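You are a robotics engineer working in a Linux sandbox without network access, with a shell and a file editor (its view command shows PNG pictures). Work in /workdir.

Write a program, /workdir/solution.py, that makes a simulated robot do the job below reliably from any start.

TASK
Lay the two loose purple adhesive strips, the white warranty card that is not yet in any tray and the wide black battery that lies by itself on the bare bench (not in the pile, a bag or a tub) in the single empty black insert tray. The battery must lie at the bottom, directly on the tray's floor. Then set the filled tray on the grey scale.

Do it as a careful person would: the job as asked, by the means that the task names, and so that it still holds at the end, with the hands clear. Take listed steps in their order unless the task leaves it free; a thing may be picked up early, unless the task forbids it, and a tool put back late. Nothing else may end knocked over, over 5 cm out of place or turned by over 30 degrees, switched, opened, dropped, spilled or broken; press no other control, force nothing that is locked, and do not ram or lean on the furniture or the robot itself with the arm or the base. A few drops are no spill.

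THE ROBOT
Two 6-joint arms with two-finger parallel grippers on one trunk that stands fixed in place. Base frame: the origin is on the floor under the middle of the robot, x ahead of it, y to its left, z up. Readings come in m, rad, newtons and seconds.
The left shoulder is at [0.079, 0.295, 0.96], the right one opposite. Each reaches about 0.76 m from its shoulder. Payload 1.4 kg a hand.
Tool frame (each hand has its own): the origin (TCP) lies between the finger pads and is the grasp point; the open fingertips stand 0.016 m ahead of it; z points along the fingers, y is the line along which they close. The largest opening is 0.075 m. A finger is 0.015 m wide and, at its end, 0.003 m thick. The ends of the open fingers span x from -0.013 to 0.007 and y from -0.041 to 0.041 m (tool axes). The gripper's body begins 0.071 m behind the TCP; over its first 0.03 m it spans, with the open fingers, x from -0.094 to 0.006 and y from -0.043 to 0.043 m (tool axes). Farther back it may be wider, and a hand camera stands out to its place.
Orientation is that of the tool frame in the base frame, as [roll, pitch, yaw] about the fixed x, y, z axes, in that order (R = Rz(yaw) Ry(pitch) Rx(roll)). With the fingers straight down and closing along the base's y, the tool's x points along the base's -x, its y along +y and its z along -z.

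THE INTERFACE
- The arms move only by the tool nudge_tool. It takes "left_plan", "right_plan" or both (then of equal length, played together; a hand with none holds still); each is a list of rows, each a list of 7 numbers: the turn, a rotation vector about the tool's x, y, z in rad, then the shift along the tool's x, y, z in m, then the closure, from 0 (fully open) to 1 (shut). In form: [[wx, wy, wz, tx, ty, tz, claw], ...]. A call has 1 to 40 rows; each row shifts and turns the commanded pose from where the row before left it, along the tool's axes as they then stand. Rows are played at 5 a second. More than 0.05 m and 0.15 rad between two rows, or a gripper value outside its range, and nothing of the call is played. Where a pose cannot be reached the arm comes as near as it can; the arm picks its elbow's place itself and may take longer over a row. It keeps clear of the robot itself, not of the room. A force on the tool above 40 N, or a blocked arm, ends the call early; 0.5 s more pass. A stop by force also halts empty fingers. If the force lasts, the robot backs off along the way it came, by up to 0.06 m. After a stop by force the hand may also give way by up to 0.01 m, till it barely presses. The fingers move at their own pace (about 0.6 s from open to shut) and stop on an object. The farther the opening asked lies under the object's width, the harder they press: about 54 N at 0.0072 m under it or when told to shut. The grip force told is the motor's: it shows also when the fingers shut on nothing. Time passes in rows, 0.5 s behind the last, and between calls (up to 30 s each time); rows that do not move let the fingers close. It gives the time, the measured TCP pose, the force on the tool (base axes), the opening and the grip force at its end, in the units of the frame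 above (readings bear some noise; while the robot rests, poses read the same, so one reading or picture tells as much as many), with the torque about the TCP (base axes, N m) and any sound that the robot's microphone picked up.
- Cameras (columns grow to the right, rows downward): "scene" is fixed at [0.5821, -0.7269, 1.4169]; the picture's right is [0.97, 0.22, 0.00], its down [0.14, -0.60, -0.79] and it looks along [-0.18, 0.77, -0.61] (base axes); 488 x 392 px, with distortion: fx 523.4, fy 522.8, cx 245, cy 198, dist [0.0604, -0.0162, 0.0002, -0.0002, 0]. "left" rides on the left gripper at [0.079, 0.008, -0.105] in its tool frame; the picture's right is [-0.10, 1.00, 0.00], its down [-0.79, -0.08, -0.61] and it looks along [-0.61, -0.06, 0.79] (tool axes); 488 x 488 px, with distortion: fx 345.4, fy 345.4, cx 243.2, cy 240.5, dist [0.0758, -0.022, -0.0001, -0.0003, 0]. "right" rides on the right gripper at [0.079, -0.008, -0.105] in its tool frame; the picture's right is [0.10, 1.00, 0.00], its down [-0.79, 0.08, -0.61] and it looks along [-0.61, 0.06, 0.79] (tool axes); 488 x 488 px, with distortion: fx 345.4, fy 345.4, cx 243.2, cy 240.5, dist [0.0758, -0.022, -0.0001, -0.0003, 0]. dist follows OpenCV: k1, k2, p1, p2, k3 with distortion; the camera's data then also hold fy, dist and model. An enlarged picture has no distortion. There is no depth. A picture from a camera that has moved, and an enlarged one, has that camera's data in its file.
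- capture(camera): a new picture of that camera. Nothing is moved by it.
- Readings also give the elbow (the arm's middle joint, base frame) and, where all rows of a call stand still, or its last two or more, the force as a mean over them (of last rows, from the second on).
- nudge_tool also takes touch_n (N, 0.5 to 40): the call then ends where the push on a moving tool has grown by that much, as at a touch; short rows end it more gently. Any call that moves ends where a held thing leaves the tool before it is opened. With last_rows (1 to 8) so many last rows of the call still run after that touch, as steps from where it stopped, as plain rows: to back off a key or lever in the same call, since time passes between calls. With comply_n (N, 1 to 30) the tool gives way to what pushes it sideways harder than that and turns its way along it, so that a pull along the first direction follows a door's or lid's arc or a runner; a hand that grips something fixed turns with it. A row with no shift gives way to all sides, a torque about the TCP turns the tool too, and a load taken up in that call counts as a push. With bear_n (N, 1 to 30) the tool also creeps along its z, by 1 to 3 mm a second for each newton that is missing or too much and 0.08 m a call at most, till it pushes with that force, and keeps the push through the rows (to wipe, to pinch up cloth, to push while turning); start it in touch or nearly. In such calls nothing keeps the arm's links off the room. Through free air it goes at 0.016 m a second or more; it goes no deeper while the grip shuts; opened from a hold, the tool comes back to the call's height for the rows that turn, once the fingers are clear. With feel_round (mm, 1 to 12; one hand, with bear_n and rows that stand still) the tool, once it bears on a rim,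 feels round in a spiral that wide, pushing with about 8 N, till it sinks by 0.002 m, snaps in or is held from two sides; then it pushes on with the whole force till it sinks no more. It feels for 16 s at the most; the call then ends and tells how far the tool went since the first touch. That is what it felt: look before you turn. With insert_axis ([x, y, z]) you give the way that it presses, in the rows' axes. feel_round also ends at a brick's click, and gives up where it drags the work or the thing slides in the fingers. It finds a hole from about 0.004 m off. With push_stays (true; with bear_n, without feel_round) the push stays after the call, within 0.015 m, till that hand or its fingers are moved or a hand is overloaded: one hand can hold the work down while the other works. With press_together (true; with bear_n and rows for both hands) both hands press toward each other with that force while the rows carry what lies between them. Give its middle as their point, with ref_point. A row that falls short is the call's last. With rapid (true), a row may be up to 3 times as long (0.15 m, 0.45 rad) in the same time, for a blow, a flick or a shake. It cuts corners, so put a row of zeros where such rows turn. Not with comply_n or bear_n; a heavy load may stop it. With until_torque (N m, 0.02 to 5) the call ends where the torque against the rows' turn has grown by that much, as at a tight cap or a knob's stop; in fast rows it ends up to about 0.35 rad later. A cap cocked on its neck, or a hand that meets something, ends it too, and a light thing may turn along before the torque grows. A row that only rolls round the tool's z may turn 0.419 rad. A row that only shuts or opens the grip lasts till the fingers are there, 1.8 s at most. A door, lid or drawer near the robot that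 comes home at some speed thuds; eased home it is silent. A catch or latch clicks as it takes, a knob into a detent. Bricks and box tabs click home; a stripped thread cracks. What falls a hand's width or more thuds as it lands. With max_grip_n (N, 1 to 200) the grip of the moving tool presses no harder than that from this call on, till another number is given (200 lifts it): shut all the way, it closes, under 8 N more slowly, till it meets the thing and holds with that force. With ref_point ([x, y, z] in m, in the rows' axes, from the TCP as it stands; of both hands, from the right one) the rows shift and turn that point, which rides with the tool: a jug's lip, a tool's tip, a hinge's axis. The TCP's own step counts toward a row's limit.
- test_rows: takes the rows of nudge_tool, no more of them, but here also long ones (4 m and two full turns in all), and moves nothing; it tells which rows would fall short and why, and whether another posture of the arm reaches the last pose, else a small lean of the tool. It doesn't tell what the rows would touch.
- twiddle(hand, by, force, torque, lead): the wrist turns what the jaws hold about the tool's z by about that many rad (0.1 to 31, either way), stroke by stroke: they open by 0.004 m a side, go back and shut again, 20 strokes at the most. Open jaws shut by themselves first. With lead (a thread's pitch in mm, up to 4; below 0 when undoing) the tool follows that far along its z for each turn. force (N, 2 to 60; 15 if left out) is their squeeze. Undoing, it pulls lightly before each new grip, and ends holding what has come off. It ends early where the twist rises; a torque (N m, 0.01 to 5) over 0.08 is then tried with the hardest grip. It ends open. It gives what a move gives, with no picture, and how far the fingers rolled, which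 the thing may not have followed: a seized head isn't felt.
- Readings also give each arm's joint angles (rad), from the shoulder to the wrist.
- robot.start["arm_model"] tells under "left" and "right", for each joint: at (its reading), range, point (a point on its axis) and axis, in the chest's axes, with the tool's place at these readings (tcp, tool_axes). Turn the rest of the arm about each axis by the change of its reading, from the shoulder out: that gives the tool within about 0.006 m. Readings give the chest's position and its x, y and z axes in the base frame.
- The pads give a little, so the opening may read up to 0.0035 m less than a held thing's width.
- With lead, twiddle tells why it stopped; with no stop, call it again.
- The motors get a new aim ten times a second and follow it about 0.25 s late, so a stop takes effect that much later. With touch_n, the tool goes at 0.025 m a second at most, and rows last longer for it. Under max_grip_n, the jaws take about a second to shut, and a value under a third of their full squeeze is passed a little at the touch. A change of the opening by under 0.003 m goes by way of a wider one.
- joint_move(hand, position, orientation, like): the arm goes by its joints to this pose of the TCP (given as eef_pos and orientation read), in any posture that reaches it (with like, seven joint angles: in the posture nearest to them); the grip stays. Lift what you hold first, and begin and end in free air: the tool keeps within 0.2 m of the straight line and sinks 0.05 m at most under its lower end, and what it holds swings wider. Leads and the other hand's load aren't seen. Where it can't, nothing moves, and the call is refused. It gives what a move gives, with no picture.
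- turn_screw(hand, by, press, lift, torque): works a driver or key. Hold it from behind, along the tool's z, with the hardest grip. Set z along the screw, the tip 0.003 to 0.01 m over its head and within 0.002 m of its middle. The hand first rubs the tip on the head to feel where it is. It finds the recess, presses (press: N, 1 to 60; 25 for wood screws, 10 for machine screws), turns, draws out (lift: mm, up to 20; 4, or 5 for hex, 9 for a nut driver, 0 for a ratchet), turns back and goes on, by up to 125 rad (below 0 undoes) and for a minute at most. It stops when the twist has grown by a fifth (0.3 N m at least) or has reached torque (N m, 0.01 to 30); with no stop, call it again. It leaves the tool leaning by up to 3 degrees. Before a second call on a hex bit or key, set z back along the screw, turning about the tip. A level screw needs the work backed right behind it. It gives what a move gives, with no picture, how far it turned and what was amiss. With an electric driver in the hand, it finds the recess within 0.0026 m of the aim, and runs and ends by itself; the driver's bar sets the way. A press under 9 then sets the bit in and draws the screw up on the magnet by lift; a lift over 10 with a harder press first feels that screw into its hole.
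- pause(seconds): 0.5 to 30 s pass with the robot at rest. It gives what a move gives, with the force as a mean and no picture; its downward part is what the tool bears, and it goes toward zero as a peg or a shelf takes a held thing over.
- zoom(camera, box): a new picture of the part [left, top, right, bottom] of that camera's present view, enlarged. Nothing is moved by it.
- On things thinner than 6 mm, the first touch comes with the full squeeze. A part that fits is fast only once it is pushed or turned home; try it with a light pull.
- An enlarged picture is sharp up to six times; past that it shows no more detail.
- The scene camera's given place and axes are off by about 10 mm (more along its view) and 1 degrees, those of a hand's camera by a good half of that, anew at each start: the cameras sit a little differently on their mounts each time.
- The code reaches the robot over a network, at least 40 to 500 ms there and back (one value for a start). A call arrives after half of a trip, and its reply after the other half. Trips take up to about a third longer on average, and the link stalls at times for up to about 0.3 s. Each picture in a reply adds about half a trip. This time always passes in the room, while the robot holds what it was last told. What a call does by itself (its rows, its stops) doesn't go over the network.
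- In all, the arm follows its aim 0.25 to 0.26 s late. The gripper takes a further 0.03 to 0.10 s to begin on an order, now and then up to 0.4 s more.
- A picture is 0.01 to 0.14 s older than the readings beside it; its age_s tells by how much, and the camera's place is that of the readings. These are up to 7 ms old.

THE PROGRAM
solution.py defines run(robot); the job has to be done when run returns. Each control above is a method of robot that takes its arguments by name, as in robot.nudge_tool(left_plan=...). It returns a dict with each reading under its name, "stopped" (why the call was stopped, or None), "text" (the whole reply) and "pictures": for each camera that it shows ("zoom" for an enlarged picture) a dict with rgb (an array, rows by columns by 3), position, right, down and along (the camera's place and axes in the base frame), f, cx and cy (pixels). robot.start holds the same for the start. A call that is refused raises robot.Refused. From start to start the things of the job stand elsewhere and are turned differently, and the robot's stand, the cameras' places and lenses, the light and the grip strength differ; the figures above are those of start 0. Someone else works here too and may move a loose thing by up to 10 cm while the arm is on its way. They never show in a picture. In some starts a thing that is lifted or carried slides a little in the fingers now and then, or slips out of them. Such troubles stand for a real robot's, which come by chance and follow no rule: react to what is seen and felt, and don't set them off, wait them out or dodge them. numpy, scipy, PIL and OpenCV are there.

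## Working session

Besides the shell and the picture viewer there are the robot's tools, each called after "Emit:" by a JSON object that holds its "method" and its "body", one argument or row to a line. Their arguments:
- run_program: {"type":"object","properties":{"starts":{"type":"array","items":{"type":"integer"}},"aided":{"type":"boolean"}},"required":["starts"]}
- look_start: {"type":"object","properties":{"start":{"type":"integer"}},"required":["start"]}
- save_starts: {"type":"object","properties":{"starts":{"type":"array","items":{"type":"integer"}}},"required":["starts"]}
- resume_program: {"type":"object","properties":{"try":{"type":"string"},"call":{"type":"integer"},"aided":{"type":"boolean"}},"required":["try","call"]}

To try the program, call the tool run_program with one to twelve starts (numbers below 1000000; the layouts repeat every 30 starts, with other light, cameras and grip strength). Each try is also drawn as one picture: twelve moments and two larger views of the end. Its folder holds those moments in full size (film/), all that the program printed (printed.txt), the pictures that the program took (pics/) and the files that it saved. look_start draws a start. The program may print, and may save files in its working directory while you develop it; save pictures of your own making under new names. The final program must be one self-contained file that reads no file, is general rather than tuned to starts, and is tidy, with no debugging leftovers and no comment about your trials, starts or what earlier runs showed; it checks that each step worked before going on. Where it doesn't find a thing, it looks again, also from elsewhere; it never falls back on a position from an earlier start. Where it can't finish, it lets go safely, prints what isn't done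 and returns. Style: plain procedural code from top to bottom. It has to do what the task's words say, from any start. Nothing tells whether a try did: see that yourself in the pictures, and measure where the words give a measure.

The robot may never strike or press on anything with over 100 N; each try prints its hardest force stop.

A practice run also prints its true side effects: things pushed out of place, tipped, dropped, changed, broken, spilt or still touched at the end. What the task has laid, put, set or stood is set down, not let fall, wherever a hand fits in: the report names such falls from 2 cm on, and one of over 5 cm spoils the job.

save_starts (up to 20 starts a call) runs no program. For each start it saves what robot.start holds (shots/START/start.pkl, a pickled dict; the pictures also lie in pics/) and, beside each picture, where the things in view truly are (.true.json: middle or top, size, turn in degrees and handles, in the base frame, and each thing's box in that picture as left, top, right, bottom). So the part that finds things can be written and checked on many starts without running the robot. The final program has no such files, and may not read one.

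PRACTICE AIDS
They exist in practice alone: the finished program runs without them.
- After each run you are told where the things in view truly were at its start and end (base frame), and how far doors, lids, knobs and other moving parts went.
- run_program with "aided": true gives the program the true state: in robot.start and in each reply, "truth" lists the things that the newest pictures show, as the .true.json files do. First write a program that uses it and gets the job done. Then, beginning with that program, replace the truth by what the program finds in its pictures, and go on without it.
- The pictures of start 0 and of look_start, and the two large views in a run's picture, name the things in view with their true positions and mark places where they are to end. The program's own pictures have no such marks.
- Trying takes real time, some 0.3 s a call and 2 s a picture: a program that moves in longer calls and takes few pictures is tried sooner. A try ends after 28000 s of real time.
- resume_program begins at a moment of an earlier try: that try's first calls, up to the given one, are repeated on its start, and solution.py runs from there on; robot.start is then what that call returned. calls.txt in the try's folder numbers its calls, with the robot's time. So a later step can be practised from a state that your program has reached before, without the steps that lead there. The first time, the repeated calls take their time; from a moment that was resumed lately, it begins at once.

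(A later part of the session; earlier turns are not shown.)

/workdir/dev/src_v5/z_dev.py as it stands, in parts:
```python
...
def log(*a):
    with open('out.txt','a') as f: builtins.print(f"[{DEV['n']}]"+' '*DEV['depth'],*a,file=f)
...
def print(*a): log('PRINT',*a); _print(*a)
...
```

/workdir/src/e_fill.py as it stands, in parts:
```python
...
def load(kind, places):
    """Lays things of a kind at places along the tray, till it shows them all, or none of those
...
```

```bash
cd /workdir && cat src/f_weigh.py src/g_run.py src/z_dev.py; cat build.sh; ls tools dev runs
```

```text
# ---------------------------------------------------------------- carrying the tray

def tub_points(view, centre):
    """Points at the carried tray's height that the coloured tubs may take up."""
    points = grid(at_height(centre, 0.045), 0, 0.24, 0.24, 0.004)
    vivid = sample(view["vivid"] * view["free"], project(view, points)) > 0.5
    solid = cv2.morphologyEx(vivid.astype(np.uint8), cv2.MORPH_OPEN, np.ones((2, 2))) > 0
    return points[solid & (outside(state["tray"], points) > 0)]


def wall(centre, heading, side):
    """The middle of an end wall of the tray, which then lies across the heading."""
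    return centre + side * WALL * along(heading + np.pi / 2)


def notch_side(view, tray):
    """The way to that end wall of the tray which is not straight but has a thumb notch, or zero if none shows."""
    for end in (1, -1):
        pixels = project(view, grid(placed(tray, [end * 0.083, 0, 0.008]), tray["yaw"], 0.01, 0.028, 0.001))
        light = np.log(sample(view["rgb"][..., 1], pixels) + 10)
        middle, sides = light[:, 23:34].mean(1), light[:, np.r_[:8, -8:0]].mean(1)
        if np.abs(middle - sides).mean() > 0.25 and sample(view["free"], pixels).mean() > 0.9:
            return end * along(tray["yaw"])
    return np.zeros(3)


def headings_round(hand, place):
    return bearing(hand, place) + np.radians(np.arange(-100, 101, 8))


def berths(scale, tubs, headings):
    """Places and headings for the tray on the scale, each with its cost: near the middle,
    and clear of the tare button and the tubs."""
    shifts = [np.zeros(3)] + [size * along(k * np.pi / 6) for size in (0.01, 0.02, 0.03) for k in range(12)]
    for heading in headings:
        for shift in shifts:
            tray = {"kind": "tray", "at": scale["at"] + shift, "yaw": heading + np.pi / 2}
            room = min(outside(tray, placed(scale, BUTTON)), outside(tray, tubs).min(initial=1)) - 0.01
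            if room > 0.004:
                yield (np.linalg.norm(shift) + 2.5 * max(0.028 - room, 0)) * 100, tray["at"], heading


def turning_place(hand, start, goal, tubs):
    """A place on the way where the tray can turn without touching a tub."""
    place = (start + goal) / 2
    for _ in range(12):
        if np.linalg.norm((tubs - place)[:, :2], axis=1).min(initial=1) > 0.125:
            break
        place = place - 0.01 * along(bearing(hand, place))
    return place


def plan_carry(hand, ends, tubs, shunned=()):
    """Chooses the wall to hold, the fingers' heading and lean there, and one of the ends.
    Walls that lie in the shunned directions come last."""
    tray = state["tray"]
    first = toward(bearing(hand, tray["at"]), tray["yaw"] + np.pi / 2)
    for spare in (0.08, 0):
        grasps = [(3 * sum(side * along(heading + np.pi / 2) @ way > 0 for way in shunned), side, heading, tilt)
                  for side in (1, -1) for heading in (first, first + np.pi) for tilt in np.radians(np.arange(10, 41, 5))
                  if reachable(hand, wall(tray["at"], heading, side), heading, tilt - spare)
                  and spares_trunk(hand, wall(tray["at"], heading, side), attitude(heading, tilt))]
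        options = [(cost + dislike + 2 * tilt + 0.4 * abs(wrapped(last - heading)), side, heading, tilt, goal, last)
                   for cost, goal, last in ends for dislike, side, heading, tilt in grasps]
        for _, side, heading, tilt, goal, last in sorted(options, key=lambda option: option[0]):
            if reachable(hand, wall(goal, last, side) + 0.018 * UP, last, tilt - spare):
                via = turning_place(hand, tray["at"], goal, tubs)
                if all(reachable(hand, wall(via, way, side) + 0.018 * UP, way, tilt) for way in (heading, last)):
                    return side, heading, tilt, goal, last
    raise Unfinished("the hand cannot reach both the tray and the scale")


def take_tray(hand, side, heading, tilt):
    """Straddles an end wall of the tray, pinches it and lifts. Gives the heading there, or
    None if the hand does not hold the tray."""
    grip(hand, STRADDLE)
    tray, height = state["tray"], 0.05
    raised = SHAPE["scale"][2] if tray.get("askew") else 0
    for _ in range(5):
        go(hand, at_height(wall(tray["at"], heading, side), height + 2 * raised), attitude(heading, tilt), height / 8)
        seen = sight_again(hand, tray)
        if seen is None:
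            return None
        shift = np.linalg.norm(seen["at"] - tray["at"])
        tray, heading = seen, toward(heading, seen["yaw"] + np.pi / 2)
        if height < 0.03 and shift < 0.006:
            break
        if shift < 0.015:
            height = 0.026
    else:
        return None
    spot = wall(tray["at"], heading, side)
    go(hand, at_height(spot, 0.005 + raised), attitude(heading, tilt), 0.002, 0.006)
    touch_down(hand, 3)
    grip(hand, 0, 0.006)
    take_hold(hand, "tray", box(tray, 0.097, 0.053, 0, 0.014))
    forget(tray)
    state["tray"] = tray
    lift_off(hand)
    if grips(hand):
        go(hand, at_height(spot, LIFT), attitude(heading, tilt), 0.005, 0.006)
    return heading if grips(hand) else None


def move_tray(hand, side, tilt, centre, heading):
    """Carries the tray level to a place and heading, in short stages. Tells whether it got there."""
    tip, axes = pose(hand)
    first = heading_of(hand, tip, axes)
    start = wall(tip, first, -side)
    swing = heading_of(hand, centre, attitude(heading, tilt)) - first
    count = int(max(np.linalg.norm((centre - start)[:2]) / 0.06, abs(swing) / 0.4)) + 1
    for s in np.linspace(0, 1, count + 1)[1:]:
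        state["tray"] = {"kind": "tray", "at": at_height(start + s * (centre - start), 0),
                         "yaw": first + s * swing + np.pi / 2}
        arrived = go(hand, at_height(wall(state["tray"]["at"], first + s * swing, side), LIFT),
                     attitude(first + s * swing, tilt), 0.004, 0.012)
        if not (grips(hand) and arrived):
            return False
    return True


def set_down(hand, height):
    """Lowers the tray, if the hand still has it, till it rests at a height or under it, and opens the fingers."""
    if state[hand]["holding"] and grips(hand):
        tip, axes = pose(hand)
        go(hand, at_height(tip, height + 0.006), axes, 0.002, 0.005)
        touch_down(hand, 3)
    let_go(hand, STRADDLE, height + 0.05)
    grip(hand, WIDE)


def try_berth(hand, scale, side, tilt, goal, heading):
    """Looks at the scale from where the hand will set the tray down, as the tray will hide it
    then. Gives the berth as it shows from there."""
    for height in (0.1, 0.06):
        go(hand, at_height(wall(goal, heading, side), height), attitude(heading, tilt), 0.01, 0.03)
        seen = sight_again(hand, scale)
        if seen is None:
            break
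        goal, scale = goal + seen["at"] - scale["at"], seen
    return goal


def carry(hand, plan, tubs, error_at_goal):
    """Takes the tray, turns it on the way and brings it over its goal. Tells whether it got there."""
    side, heading, tilt, goal, last = plan
    heading = take_tray(hand, side, heading, tilt)
    if heading is None:
        return False
    via = turning_place(hand, state["tray"]["at"], goal, tubs)
    if not (move_tray(hand, side, tilt, via, heading) and move_tray(hand, side, tilt, via, last)):
        return False
    state[hand]["error"] = error_at_goal
    return move_tray(hand, side, tilt, via, last) and move_tray(hand, side, tilt, goal, last)


def survey(hand, scale):
    """Looks at the tray where the hand has left it. Gives the view, the tray, and whether it
    stands well on the scale."""
    overlook(hand, state["tray"]["at"])
    view, things = look(hand, [scale], box(state["tray"], 0.1, 0.057, 0.018, 0.031))
    scale = next((thing for thing in things if same(thing, scale)), None)
    tray = by_walls(view, state["tray"]["at"], 0.08)
    return view, tray, bool(tray and scale and outside(scale, tray["at"]) < -0.025)


def fetch_back(hand, home, tubs):
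    """Takes a tray that leans on the scale's edge back to a place on the open bench."""
    plan = plan_carry(hand, [(0, home, heading) for heading in headings_round(hand, home)], tubs)
    arrived = carry(hand, plan, tubs, np.median(state[hand]["errors"], axis=0))
    set_down(hand, 0 if arrived else SHAPE["scale"][2])


def find_scale(hand):
    view, scale = find(hand, "scale")
    if scale is None:
        raise Unfinished("the scale is not to be seen")
    return view, scale


def weigh():
    """Carries the tray to the scale, till it is seen to stand there. Gives how many strips then show in it."""
    hand = work_with("right")
    home, failed = state["tray"]["at"], []
    for _ in range(6):
        view = find_tray(hand)
        tubs = tub_points(view, state["tray"]["at"])
        shunned = failed + 2 * [notch_side(view, state["tray"])]
        view, scale = find_scale(hand)
        tubs = np.vstack([tubs, tub_points(view, scale["at"])])
        ends = list(berths(scale, tubs, headings_round(hand, scale["at"])))
        side, heading, tilt, goal, last = plan_carry(hand, ends, tubs, shunned)
        goal = try_berth(hand, scale, side, tilt, goal, last)
        error_at_berth = state[hand]["error"]
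        if np.linalg.norm(find_scale(hand)[1]["at"] - scale["at"]) > 0.015:
            continue
        find_tray(hand)
        if not carry(hand, (side, heading, tilt, goal, last), tubs, error_at_berth):
            failed.append(side * along(heading + np.pi / 2))
        set_down(hand, SHAPE["scale"][2])
        for _ in range(3):
            view, tray, done = survey(hand, scale)
            if done:
                return strips_shown(view, dict(tray, at=at_height(tray["at"], SHAPE["scale"][2])))
            if tray is None or outside(scale, top_of(tray)).min() > 0.01:
                break
            state["tray"] = tray
            fetch_back(hand, home, tubs)
    raise Unfinished("the tray does not get to the scale")


# ---------------------------------------------------------------- the job

def begin(robot):
    state.clear()
    state.update(robot=robot, reply=robot.start, seen=[], working=None)
    for hand in OTHER:
        state[hand] = {"mount": None, "error": np.zeros(3), "errors": [np.zeros(3)], "opening": WIDE, "holding": None}


def withdraw(hand):
    """Sets down what a hand still holds and takes it out of the way."""
    kind = state[hand]["holding"]
    if kind:
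        tip, axes = pose(hand)
        go(hand, at_height(tip, min(tip[2] - BENCH, 0.055)), axes, 0.01, 0.01)
        touch_down(hand, 3)
        let_go(hand, RELEASE.get(kind, STRADDLE), 0.07)
    park(hand)


def run(robot):
    begin(robot)
    to_do = ["battery in the tray", "card in the tray", "strips in the tray", "tray on the scale"]
    try:
        for kind, places in (("battery", [0]), ("card", [0]), ("strip", [-0.017, 0.017])):
            shown = load(kind, places)
            to_do.pop(0)
        if weigh() < shown:
            print("The tray stands on the scale, but a strip no longer shows lying flat in it.")
        else:
            print("The filled tray stands on the scale.")
    except (Unfinished, robot.Refused) as trouble:
        print(f"Stopped: {trouble}. Not done: {', '.join(to_do)}.")
    withdraw(state["working"])
# ================= development wrapper
import builtins, pickle, time, traceback
np.set_printoptions(precision=1, suppress=True, linewidth=200)
LOG=[]; DEV={'n':0,'truth':{}, 'depth':0}
NAME={'insert tray':'tray','check scale':'scale','wide battery':'battery','warranty card':'card','adhesive strip':'strip'}
def log(*a):
    with open('out.txt','a') as f: builtins.print(f"[{DEV['n']}]"+' '*DEV['depth'],*a,file=f)
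def fmt(x):
    if isinstance(x,dict) and 'kind' in x: return f"<{x['kind']} {x['at'][0]:.3f},{x['at'][1]:.3f} y{np.degrees(x['yaw']):.0f} s{x.get('score',0):.2f} m{x.get('match',0):.2f} v{x.get('shown',0):.1f}>"
    if isinstance(x,dict): return 'view' if 'rgb' in x else '{'+' '.join(f'{k}={fmt(v)}' for k,v in x.items())+'}'
    if isinstance(x,(list,tuple)): return '('+' '.join(fmt(y) for y in x)+')'
    if isinstance(x,np.ndarray): return 'R' if x.ndim>1 else '['+','.join(f'{v:.3f}' for v in x)+']'
    if isinstance(x,float): return f'{x:.3f}'
    return str(x)
def truth_now():
    out=[]
    for t in DEV.get('last',[]):
        k=NAME.get(t['name'])
        if k and k!='scale': out.append(f"{k[:4]}{t['centre']}"+(f" y{t['yaw']:.0f} t{t['tilt']}" if 'tilt' in t else f" top{t['top_z']}"))
    return ' '.join(out)
class Spy:
    def __init__(s,r):
        s.r=r; s.Refused=r.Refused; s.start=dict(r.start)
        if 'scene' not in s.start.get('pictures',{}): s.start['pictures']=r.capture(camera='scene')['pictures']
    def __getattr__(s,name):
        def call(**kw):
            out=getattr(s.r,name)(**kw); DEV['n']+=1
            if out.get('truth'): DEV['last']=out['truth']
            if out.get('stopped'): log('STOPPED',out['stopped'][:110])
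            if name=='capture':
                h=kw['camera']; p=dict(out['pictures'][h]); p['rgb']=cv2.imencode('.png',p['rgb'])[1]
                LOG.append(dict(n=DEV['n'],cam=h,pic=p,state={k:v for k,v in state['reply'].items() if k not in('pictures','text','truth','arm_model')},truth=out.get('truth'),hand={k:(list(v) if k=='errors' else v) for k,v in state.get(h,{}).items()},seen=list(state['seen']),tray=state.get('tray')))
            return out
        return call
def hs(h):
    tip,ax=pose(h); return f"tip={fmt(tip-BENCH*UP)} Fz={pressure(h):.1f} w={float(reading(h,'opening')):.4f} g={float(reading(h,'grasp_force')):.0f}"
def trace(name,before=False,after=None):
    if name not in globals(): return
    f=globals()[name]
    def g(*a,**k):
        if before: log('>',name,fmt(a)); DEV['depth']+=1
        try: r=f(*a,**k)
        finally:
            if before: DEV['depth']-=1
        extra=after(a,r) if after else ''
        if extra is not None: log('<',name,'' if before else fmt([x for x in a if not isinstance(x,(dict,list))]),'=',fmt(r),extra)
        return r
    globals()[name]=g
for n in('find',): trace(n,True)
for n in('pick','lay','load','take_tray','move_tray','set_down','weigh','stroke','fetch_back'): trace(n,True,lambda a,r:'\n        TRUTH '+truth_now())
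trace('look',after=lambda a,r:f"lean={np.degrees(state[a[0]]['error'][:2])} sag={state[a[0]]['error'][2]*1000:.1f} h={(pose(a[0])[0][2]-BENCH)*1000:.0f}")
trace('go',after=lambda a,r:None if r else 'MISS '+hs(a[0]))
for n in('press_evenly','touch_down','grips','left_behind'): trace(n,after=lambda a,r:hs(a[0]))
trace('learn_mount',after=lambda a,r:fmt(state[a[0]]['mount']))
for n in('plan_carry','tilt_for','turning_place','count_inside','try_berth','survey','by_walls','find_curled','stand_by'): trace(n)
trace('by_print',after=lambda a,r:fmt(local(state['tray'],r['at'])) if r else '')
trace('overhang',after=lambda a,r:None if r is None else f"{len(r)} {fmt(local(a[1],r.mean(0)))}")
_move_tray=move_tray
def move_tray(hand,*a):
    r=_move_tray(hand,*a); hand_view(hand); return r
_print=builtins.print
def print(*a): log('PRINT',*a); _print(*a)
_run=run
def run(robot):
    t0=time.process_time()
    try: _run(Spy(robot))
    except Exception: log(traceback.format_exc()[-900:]); builtins.print('EXC')
    finally: log('END cpu',round(time.process_time()-t0),truth_now()); pickle.dump(LOG,open('log.pkl','wb'))
#!/bin/bash
# usage: build.sh [dev file]
cd /workdir
if [ -n "$1" ]; then cat src/[a-g]_*.py $1 src/z_dev.py > solution.py; else cat src/[a-g]_*.py src/z_dev.py > solution.py; fi
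python -m py_compile solution.py
dev:
aid.py
base.py
e1.py
e2.py
e3.py
e4.py
src_v1
src_v2
src_v3
src_v4
src_v5
vis0.py
x1.py
x10.py
x11.py
x12.py
x13.py
x14.py
x15.py
x16.py
x17.py
x18.py
x19.py
x2.py
x20.py
x21.py
x22.py
x3.py
x4.py
x5.py
x6.py
x7.py
x8.py
x9.py

runs:
002_start1
004_start0
005_start24
005_start6
006_start6
007_start6
008_start27
009_start27
010_start27
011_start7
012_start7
013_start5
013_start7
014_start5
014_start7
015_start5
015_start7
016_start5
017_start5
018_start1
018_start12
018_start14
018_start2
018_start3
018_start7
019_start1
019_start14
019_start2
020_start1
021_start1
022_start1
022_start13
022_start6
022_start7
023_start1
023_start13
023_start2
023_start7
024_start1
025_start1
025_start12
025_start2
025_start27
025_start3
025_start4
026_start11
026_start27
026_start4
026_start7
026_start8
026_start9
027_start10
027_start13
027_start14
027_start15
027_start16
027_start4
027_start7
027_start8
028_start10
029_start13
030_start10
030_start13
030_start17
030_start18
031_start19
031_start20
031_start21
031_start22
032_start21
033_start21
034_start23
034_start25
034_start26
034_start28
035_start23
035_start25
035_start26
035_start28
036_start1
036_start2
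036_start3
036_start4
036_start5
036_start6
037_start25
037_start26
037_start27
037_start28
038_start27
039_start30
039_start31
039_start32
039_start33
039_start34
039_start35
039_start36
039_start37
039_start38
039_start39
039_start40
039_start41
040_start30
041_start30
041_start36
041_start38
041_start41
041_start42
041_start43
041_start44
041_start45
041_start46
041_start47
041_start48
041_start49
042_start43
043_start0
044_start44
045_start43
046_start14
046_start27
047_start50
047_start51
047_start52
047_start53
047_start54
047_start55
047_start56
047_start57
047_start58
047_start59
047_start63
047_start64
048_start56
049_start56
050_start56
051_start56
052_start56
052_start60
052_start61
052_start62
052_start65
052_start66
052_start67
052_start68
052_start69
052_start70
052_start71
052_start72
053_start56
054_start72
055_start56
056_start50
056_start56
056_start57
056_start59
056_start66
056_start67
056_start71
056_start72

tools:
cal1.py
col.py
compare_look.py
cover.py
cover2.py
cover3.py
dbg.py
droop.py
fin.py
held.py
kept.py
kin.py
list.py
log.sh
mix.py
mont.py
notch.py
over.py
pics.py
reach.py
reg.py
regress.py
relook.py
res.sh
rim.py
scl.py
selfc.py
selfc2.py
sheet.py
stiff.py
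sum.py
tangle.py
tm.py
track.py
traydim.py
tv1.py
tv2.py
tv3.py
```

```bash
cd /workdir && cat tools/log.sh tools/sum.py tools/mix.py; tools/log.sh runs/056_start72 130 215 220
```

```text
#!/bin/bash
# compact log: log.sh RUN from to
awk -v a=${2:-0} -v b=${3:-9999} '{ if (match($0,/^\[[0-9]+\]/)) n=substr($0,2,RLENGTH-2)+0; if (n>=a && n<=b) print }' /workdir/runs/$1/out.txt | grep -v '^ *[~^]\+ *$' | grep -v '^  File\|^    [a-z]\|^$' | sed -e 's/(view //; s/(left[^)]*) = //; s/(right[^)]*) = //; s/ top0\.[0-9]*//g; s/0\.\([0-9][0-9][0-9]\)/.\1/g; s/, /,/g; s/  */ /g' | cut -c1-${4:-200}
import sys,re,pickle,numpy as np,glob,os
# one line a run: counts, stops, true moves
for run in sys.argv[1:]:
    run=os.path.basename(run); txt=open(f'/workdir/runs/{run}/out.txt').read()
    ev=[]
    for line in txt.split('\n'):
        m=re.match(r'\[(\d+)\] *(.*)',line)
        if not m: 
            if 'Unfinished' in line and 'raise' not in line or 'Error' in line: ev.append('!!'+line[-60:])
            continue
        n,r=m.groups()
        if r.startswith('> pick'): ev.append(re.search(r'<(\w)',r).group(1).upper()+n)
        elif r.startswith('< pick = False'): ev.append('miss')
        elif r.startswith('< by_print') or r.startswith('< by_walls'): ev.append(r[5]+(re.search(r' s([-\d.]+)',r.split('=')[1]).group(1)[1:] if '= <' in r else '-'))
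        elif r.startswith('INJECT'): ev.append('INJ')
        elif r.startswith('> stroke'): ev.append(('DRAG' if 'True' in r else 'SWEEP')+n)
        elif r.startswith('> fetch_back'): ev.append('FETCH'+n)
        elif r.startswith('< find_curled'): ev.append('CURL'+n)
        elif r.startswith('PRINT'): ev.append('OK' if 'stands on' in r else '!!'+r[6:70])
        elif r.startswith('< press_evenly'):
            if ev and ev[-1]=='.': ev[-1]='re'
            else: ev.append('.')
        elif r.startswith('< count_inside'): ev.append('in'+re.search(r'= \(?(\d)',r).group(1))
        elif r.startswith('STOPPED'): ev.append('L' if 'held thing' in r else 'STOP'+n)
        elif 'MISS' in r: ev.append('MISS'+n)
        elif r.startswith('< grips') and '= False' in r: ev.append('LOST'+n)
        elif r.startswith('> take_tray'): ev.append('T'+n)
        elif r.startswith('< find = (None'): ev.append('none'+n)
        elif r.startswith('> push_in') or r.startswith('> tidy'): ev.append('PUSH'+n)
        elif r.startswith('< survey'): ev.append('on'+('T' if 'True)' in r else 'F'))
        elif r.startswith('END'): ev.append('end'+n)
    L=pickle.load(open(f'/workdir/runs/{run}/log.pkl','rb')); last={}; out=[]; tilts=[]
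    for l in L:
        hold=l['hand'].get('holding')
        for t in [t for t in l['truth'] or [] if 'centre' in t]:
            k=t['name']
            if k not in('insert tray','check scale','wide battery','warranty card') or t['centre'][1]>0.5: continue
            c=np.array(t['centre'])
            if k=='insert tray' and hold=='tray': tilts.append(f"{t['tilt']}/{(t['foot_top_z'][0]-.76)*1000:.0f}")
            if hold and (k.endswith(hold) or hold=='tray' and k!='check scale'): last.pop(k,None); continue
            if k in last and np.linalg.norm(c-last[k][1])>0.006 and l['cam']!='scene': out.append(f"{k.split()[-1]} {last[k][0]}->{l['n']} {((c-last[k][1])*1000).round().astype(int).tolist()}".replace(', ',','))
            last[k]=(l['n'],c)
    print(run[4:],' '.join(e for e in ev if e!='.'),'| tilt',' '.join(tilts),'|','; '.join(out))
import sys,pickle,cv2,numpy as np
sys.path.insert(0,'/workdir/tools'); from sheet import sheet
sc=float(sys.argv[1]); ims=[]
for a in sys.argv[2:]:
    run,ns=a.split(':'); L={l['n']:l for l in pickle.load(open(f'/workdir/runs/{run}/log.pkl','rb'))}
    for n in ns.split(','):
        l=L[int(n)]; im=cv2.resize(cv2.imdecode(l['pic']['rgb'],1),None,fx=sc,fy=sc,interpolation=cv2.INTER_AREA); cv2.putText(im,f"{run[3:]} {n}",(4,14),0,0.5,(255,255,0),1); ims.append(im)
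sheet(ims,min(len(ims),int(1500/(488*sc))),'/workdir/view/m.png')awk: fatal: cannot open file `/workdir/runs/runs/056_start72/out.txt' for reading: No such file or directory
```

```bash
cd /workdir && ls runs/056_start72 runs/056_start72/pics | head -50; sed -n 140,175p runs/056_start72/calls.txt | cut -c1-260
```

```text
runs/056_start72:
calls.txt
film
film.png
log.pkl
out.txt
pics
printed.txt
solution.py

runs/056_start72/pics:
000_left.json
000_left.png
000_right.json
000_right.png
000_scene.json
000_scene.png
005_left.json
005_left.png
007_left.json
007_left.png
008_scene.json
008_scene.png
010_left.json
010_left.png
012_left.json
012_left.png
015_left.json
015_left.png
017_left.json
017_left.png
019_left.json
019_left.png
022_left.json
022_left.png
026_left.json
026_left.png
028_left.json
028_left.png
045_left.json
045_left.png
047_left.json
047_left.png
060_left.json
060_left.png
063_left.json
063_left.png
067_left.json
067_left.png
069_left.json
140 226.9 s nudge_tool
141 229.0 s nudge_tool
142 230.9 s nudge_tool
143 232.2 s nudge_tool
144 233.5 s nudge_tool
145 235.8 s nudge_tool
146 235.9 s capture
147 239.6 s nudge_tool
148 239.8 s capture
149 242.3 s nudge_tool
150 244.8 s nudge_tool
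151 245.0 s capture
152 247.1 s nudge_tool
153 248.4 s nudge_tool
154 249.7 s nudge_tool
155 249.9 s capture
156 251.9 s nudge_tool
157 253.6 s nudge_tool
158 255.3 s nudge_tool
159 257.0 s nudge_tool
160 258.7 s nudge_tool
161 258.9 s capture
162 262.4 s nudge_tool
163 264.1 s nudge_tool
164 266.0 s nudge_tool
165 267.5 s nudge_tool
166 268.8 s nudge_tool
167 269.0 s capture
168 272.9 s nudge_tool
169 274.2 s nudge_tool
170 274.3 s capture
171 277.0 s nudge_tool
172 277.1 s capture
173 279.5 s nudge_tool
174 280.8 s nudge_tool
175 282.3 s nudge_tool
```

```bash
cd /workdir && tools/log.sh 056_start72 95 200 260; python tools/mix.py 0.75 056_start72:155,161,167,170
```

```text
[96] < look (<strip .575,.140 y49 s1.02 m0.98 v1.0> <strip .539,.168 y39 s1.06 m0.98 v1.0>)) lean=[1.7 5. ] sag=-9.9 h=11
[100] < press_evenly None tip=[.568,.141,-.002] Fz=4.8 w=.0746 g=0
[101] < look (<strip .574,.140 y49 s1.02 m0.91 v1.0> <strip .538,.168 y40 s1.05 m0.98 v1.0>)) lean=[1.7 4.9] sag=-6.4 h=1
[111] < press_evenly None tip=[.575,.138,-.002] Fz=6.7 w=.0746 g=0
[112] < look (<strip .574,.140 y49 s1.02 m0.93 v1.0> <strip .539,.168 y39 s1.04 m0.98 v1.0>)) lean=[1.8 4.9] sag=-6.5 h=1
[123] < press_evenly None tip=[.571,.142,-.002] Fz=6.7 w=.0746 g=0
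[124] < look (<strip .574,.142 y50 s1.02 m0.91 v1.0> <strip .539,.170 y40 s1.04 m0.98 v1.0>)) lean=[1.8 4.9] sag=-6.4 h=1
[124] < stand_by True 
[125] STOPPED stopped in row 7 (left hand): the held thing left the tool; the commanded pose is now the measured one
[129] < left_behind False tip=[.575,.140,.036] Fz=-1.3 w=.0451 g=0
[129] < pick = True 
 TRUTH batt[.359,0.15,.764] y-44 t0 stri[.534,0.18,0.76] stri[.571,0.15,.805] card[.364,.145,.766] tray[.361,.149,.767] y-45 t0
[129] > lay (left .349 -.017)
[131] < look (<tray .362,.133 y136 s1.06 m0.99 v0.7>)) lean=[1.7 4.6] sag=-8.6 h=38
[134] < look (<tray .361,.132 y136 s1.06 m1.00 v0.3>)) lean=[1.9 5.1] sag=-7.7 h=36
[143] < lay = None 
 TRUTH batt[.359,0.15,.764] y-44 t0 stri[.534,0.18,0.76] stri[.351,.157,.767] card[.364,.145,.766] tray[.361,.149,.767] y-45 t0
[143] > find (left tray)
[146] < look (<tray .358,.136 y136 s1.06 m0.91 v0.8>)) lean=[1.4 5.6] sag=3.3 h=163
[146] < find = <tray .358,.136 y136 s1.06 m0.91 v0.8>) 
[146] < count_inside (1 None) 
[146] > find (left strip)
[148] < look (<strip .544,.174 y40 s1.01 m0.95 v1.0> <tray .370,.140 y136 s0.60 m0.92 v0.2>)) lean=[1.8 3.5] sag=-3.3 h=149
[148] < find = <strip .544,.174 y40 s1.01 m0.95 v1.0>) 
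[148] < tilt_for .140 
[148] > pick (left <strip .544,.174 y40 s1.01 m0.95 v1.0> .140 6)
[151] < look (<strip .540,.168 y39 s1.01 m0.98 v1.0>)) lean=[2.2 4.4] sag=-1.6 h=38
[155] < look (<strip .539,.167 y40 s1.01 m0.98 v1.0>)) lean=[2. 5.] sag=-3.7 h=13
[160] < press_evenly None tip=[.533,.169,-.001] Fz=5.7 w=.0747 g=0
[161] < look (<strip .538,.168 y40 s1.01 m0.98 v1.0>)) lean=[1.9 4.8] sag=-0.6 h=2
[161] < stand_by True 
[167] < left_behind False tip=[.539,.167,.033] Fz=-0.8 w=.0447 g=0
[167] < pick = True 
 TRUTH batt[.359,0.15,.764] y-44 t0 stri[.167,.553,0.76] stri[.351,.157,.767] card[.364,.145,.766] tray[.361,.149,.767] y-45 t0
[167] > lay (left .140 .017)
[170] < look (<tray .362,.132 y136 s1.06 m0.98 v0.7>)) lean=[2.2 4.5] sag=-2.5 h=37
[172] < look (<tray .360,.131 y136 s1.06 m1.00 v0.3>)) lean=[2.3 4.8] sag=-1.7 h=39
[178] < lay = None 
 TRUTH batt[.359,0.15,.764] y-44 t0 stri[.167,.553,0.76] stri[.351,.157,.767] card[.364,.145,.766] tray[.361,.149,.767] y-45 t0
[178] > find (left tray)
[181] < look (<tray .359,.138 y136 s1.05 m0.92 v0.8>)) lean=[1.4 5.8] sag=3.2 h=158
[181] < find = <tray .359,.138 y136 s1.05 m0.92 v0.8>) 
[181] < count_inside (1 None) 
[181] > find (left strip)
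[183] < look ()) lean=[1.8 4.6] sag=-2.7 h=157
[185] < look ()) lean=[1.8 4.6] sag=-2.7 h=151
[187] < look ()) lean=[1.8 4.6] sag=-2.7 h=146
[190] < look (<tray .364,.132 y136 s1.04 m0.89 v0.7>)) lean=[2.4 4.2] sag=4.3 h=155
[192] < look (<tray .365,.135 y136 s1.01 m0.97 v0.4>)) lean=[1.5 4.4] sag=-2.7 h=158
[194] < look (<tray .353,.125 y136 s0.94 m1.00 v0.3>)) lean=[1.6 4.1] sag=-4.6 h=150
[196] < look (<tray .364,.131 y136 s0.63 m1.00 v0.3>)) lean=[1.5 4.4] sag=-2.7 h=142
[198] < look ()) lean=[1.7 4.4] sag=-2.7 h=158
[200] < look (<tray .370,.146 y134 s0.79 m0.90 v0.2>)) lean=[1.4 3.6] sag=-1.5 h=152
```

View /workdir/view/m.png

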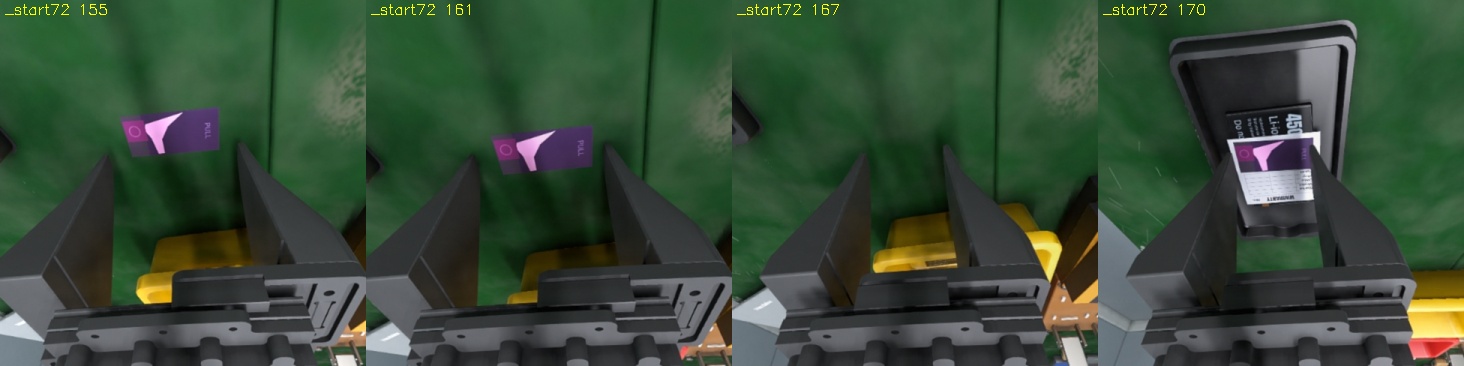

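```bash
cd /workdir && cat tools/relook.py tools/held.py | head -80; python - <<'E'
import pickle
L=pickle.load(open('runs/056_start72/log.pkl','rb'))
l=[l for l in L if l['n']==161][0]
print(l['state']); print(l['hand']); print([t for t in l['truth'] if 'strip' in t['name']])
E
```

```text
import pickle,sys
exec(open('/workdir/solution.py').read().split('# ================= development')[0])
sys.path.insert(0,'/workdir/tools'); from sheet import sheet
np.set_printoptions(precision=3,suppress=True,linewidth=200)
class Fake:
    def capture(self,camera): return {'pictures':{camera:self.pic}}
def restore(run,n):
    L=pickle.load(open(f'/workdir/runs/{run}/log.pkl','rb')); l=[x for x in L if x['n']==n][0]
    rb=Fake(); rb.pic=dict(l['pic'],rgb=cv2.imdecode(l['pic']['rgb'],1)); h=l['cam']
    state.update(robot=rb,reply=l['state'],seen=list(l['seen'])); state[h]=dict(l['hand']); return h,l
if __name__=='__main__':
    ims=[]
    for n in sys.argv[2:]:
        h,l=restore(*((n.split(":")[0],int(n.split(":")[1])) if ":" in n else (sys.argv[1],int(n)))); v=hand_view(h); tip,_=pose(h)
        im=(v['rgb']*(0.6+0.7*v['free'][...,None])).clip(0,255).astype(np.uint8)
        for kind in SHAPE:
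            for c in candidates(v,kind,tip,0.08+tip[2]-BENCH+SHAPE[kind][0]/2,LEAST[kind]-0.2):
                if kind=='scale': c=face_button(v,c)
                ch,(f,)=fit(v,tip,[c]); print(n,kind,c['at'][:2],round(np.degrees(c['yaw'])),round(c['score'],2),'fit',np.degrees(ch[:2]),round(ch[2]*1000,1),round(f['match'],2),round(f['shown'],2),f.get('button',''))
                if c['score']>LEAST[kind]:
                    for p in project(leaned(v,tip,ch),placed(f,silhouette(f,v['eye'])[0])): cv2.circle(im,tuple(int(x) for x in p.clip(-99,999)),1,(255,0,0),-1)
        ims.append(im)
    sheet(ims,min(3,len(ims)),'/workdir/view/m.png')
import sys,pickle,numpy as np
from scipy.spatial.transform import Rotation as R
for run in sys.argv[1:]:
    L=pickle.load(open(f'/workdir/runs/{run}/log.pkl','rb')); out=[]
    for l in L:
        k=l['hand'].get('holding')
        if k not in('card','strip'): continue
        s=l['state']; h=l['cam']; A=R.from_euler('xyz',s[h+'_orientation']).as_matrix(); tip=np.array(s[h+'_eef_pos'])+A@[0.003,0,0.016]
        ts=[t for t in l['truth'] if t['name'].endswith(k)]
        if not ts: out.append(f"{l['n']}:?"); continue
        t=max(ts,key=lambda t:t['centre'][2]); c=np.array(t['own_corners']); hd=np.arctan2(-A[0,1],A[1,1]); f=np.array([np.cos(hd),np.sin(hd),0]); y=np.array([-f[1],f[0],0])
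        e=[c[1]-c[0],c[2]-c[1],c[2]-c[3],c[3]-c[0]]; i=int(abs(e[0]@y)>abs(e[1]@y)); d=(e[i]+e[i+2])/2; d*=np.sign(d@f)
        out.append(f"{l['n']}{k[0]}:p{np.degrees(np.arctan2(d[2],d@f)):.0f},dz{(c[:,2].mean()-tip[2]-l['hand']['sag'])*1000:.0f}")
    print(run,' '.join(out))
{'stopped': None, 'time_s': 258.7, 'left_eef_pos': [0.5325, 0.1691, 0.7785], 'left_orientation': [3.12, 0.216, 2.253], 'left_contact_force': [3.4, -0.6, 5.7], 'left_mean force': [3.54, -0.77, 6.44], 'left_moment': [0.07, 0.02, -0.04], 'left_opening': 0.0747, 'left_grasp_force': 0.0, 'left_joint angles': [0.284, 0.995, 0.0, 1.143, 0.812, 1.466, -0.592], 'left_elbow': [0.2914, 0.2312, 1.104], 'right_eef_pos': [0.2798, -0.4021, 0.9775], 'right_orientation': [-3.138, 0.102, 3.14], 'right_contact_force': [1.0, 0.5, 0.1], 'right_mean force': [0.21, 0.08, 0.07], 'right_moment': [0.02, 0.0, -0.05], 'right_opening': 0.0749, 'right_grasp_force': 0.0, 'right_joint angles': [-0.391, -0.045, 0.0, 1.869, 1.225, 1.536, -0.387], 'right_elbow': [0.0676, -0.3063, 1.2245], "left joints allow a turn about the tool's z of": [1.396, -2.793], 'chest position': [-0.0001, -0.0002, 0.9602], 'chest axes': [[1.0, 0.0, 0.0001], [0.0, 1.0, 0.0], [-0.0001, 0.0, 1.0]]}
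{'mount': (array([ 0.07529505,  0.01304825, -0.1285783 ]), array([[-0.10303604, -0.78689218, -0.6085066 ],
       [ 0.99466982, -0.08483752, -0.05873265],
       [-0.00540781, -0.61129321,  0.79141325]])), 'error': array([ 0.03418528,  0.08660258, -0.00368669]), 'errors': [array([0., 0., 0.]), array([0.01413267, 0.06502862, 0.0023145 ]), array([ 0.02169951,  0.05640725, -0.00249997]), array([ 0.0464533 ,  0.05244016, -0.00379633]), array([ 0.03700136,  0.06003427, -0.00449595]), array([ 0.06709168,  0.06577429, -0.0056378 ]), array([ 0.09177632,  0.06079115, -0.00413205]), array([0.01839507, 0.09261535, 0.00302675]), array([ 0.0275518 ,  0.04749029, -0.00339451]), array([ 0.02138919,  0.07427045, -0.00261342]), array([ 0.02254691,  0.07721056, -0.00312293]), array([ 0.02019766,  0.07734022, -0.00199959]), array([ 0.04191752,  0.08144186, -0.00189457]), array([ 0.04226024,  0.08140701, -0.00188243]), array([0.0208747 , 0.10146706, 0.0032601 ]), array([ 0.01657045,  0.06209828, -0.00271698]), array([ 0.03149427,  0.08719905, -0.00815621]), array([ 0.03022141,  0.08798167, -0.00990419]), array([ 0.02906875,  0.08565996, -0.00638862]), array([ 0.03153605,  0.08488945, -0.00648446]), array([ 0.03209764,  0.08518032, -0.00639911]), array([ 0.03029616,  0.07958974, -0.00860104]), array([ 0.0327812 ,  0.08836706, -0.00770147]), array([0.02444882, 0.09847246, 0.003349  ]), array([ 0.03217188,  0.06047138, -0.00331502]), array([ 0.03830202,  0.07661736, -0.0015624 ]), array([ 0.03418528,  0.08660258, -0.00368669])], 'opening': 0.075, 'holding': None, 'bulk': array([[ 0.0215199 , -0.02236495, -0.0079368 ],
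       [ 0.01458094, -0.02238506, -0.02669448],
       [ 0.02162265,  0.02223485, -0.00802263],
       [ 0.01468369,  0.02221474, -0.0267803 ],
       [-0.02162265, -0.02223485,  0.00802263],
       [-0.02856161, -0.02225496, -0.01073505],
       [-0.0215199 ,  0.02236495,  0.0079368 ],
       [-0.02845886,  0.02234484, -0.01082088]])}
[{'name': 'adhesive strip', 'centre': [0.534, 0.18, 0.76], 'corners': [[0.546, 0.21, 0.76], [0.503, 0.174, 0.76], [0.522, 0.151, 0.76], [0.565, 0.186, 0.76]], 'top_z': 0.76, 'own_corners': [[0.503, 0.174, 0.76], [0.522, 0.151, 0.76], [0.565, 0.186, 0.76], [0.546, 0.21, 0.76]], 'lies_open': 1.0}, {'name': 'adhesive strip', 'centre': [0.351, 0.157, 0.767], 'corners': [[0.361, 0.187, 0.767], [0.32, 0.149, 0.767], [0.34, 0.127, 0.767], [0.381, 0.165, 0.767]], 'top_z': 0.767, 'own_corners': [[0.32, 0.149, 0.767], [0.34, 0.127, 0.767], [0.381, 0.165, 0.767], [0.361, 0.187, 0.767]], 'lies_open': 1.0}]
```

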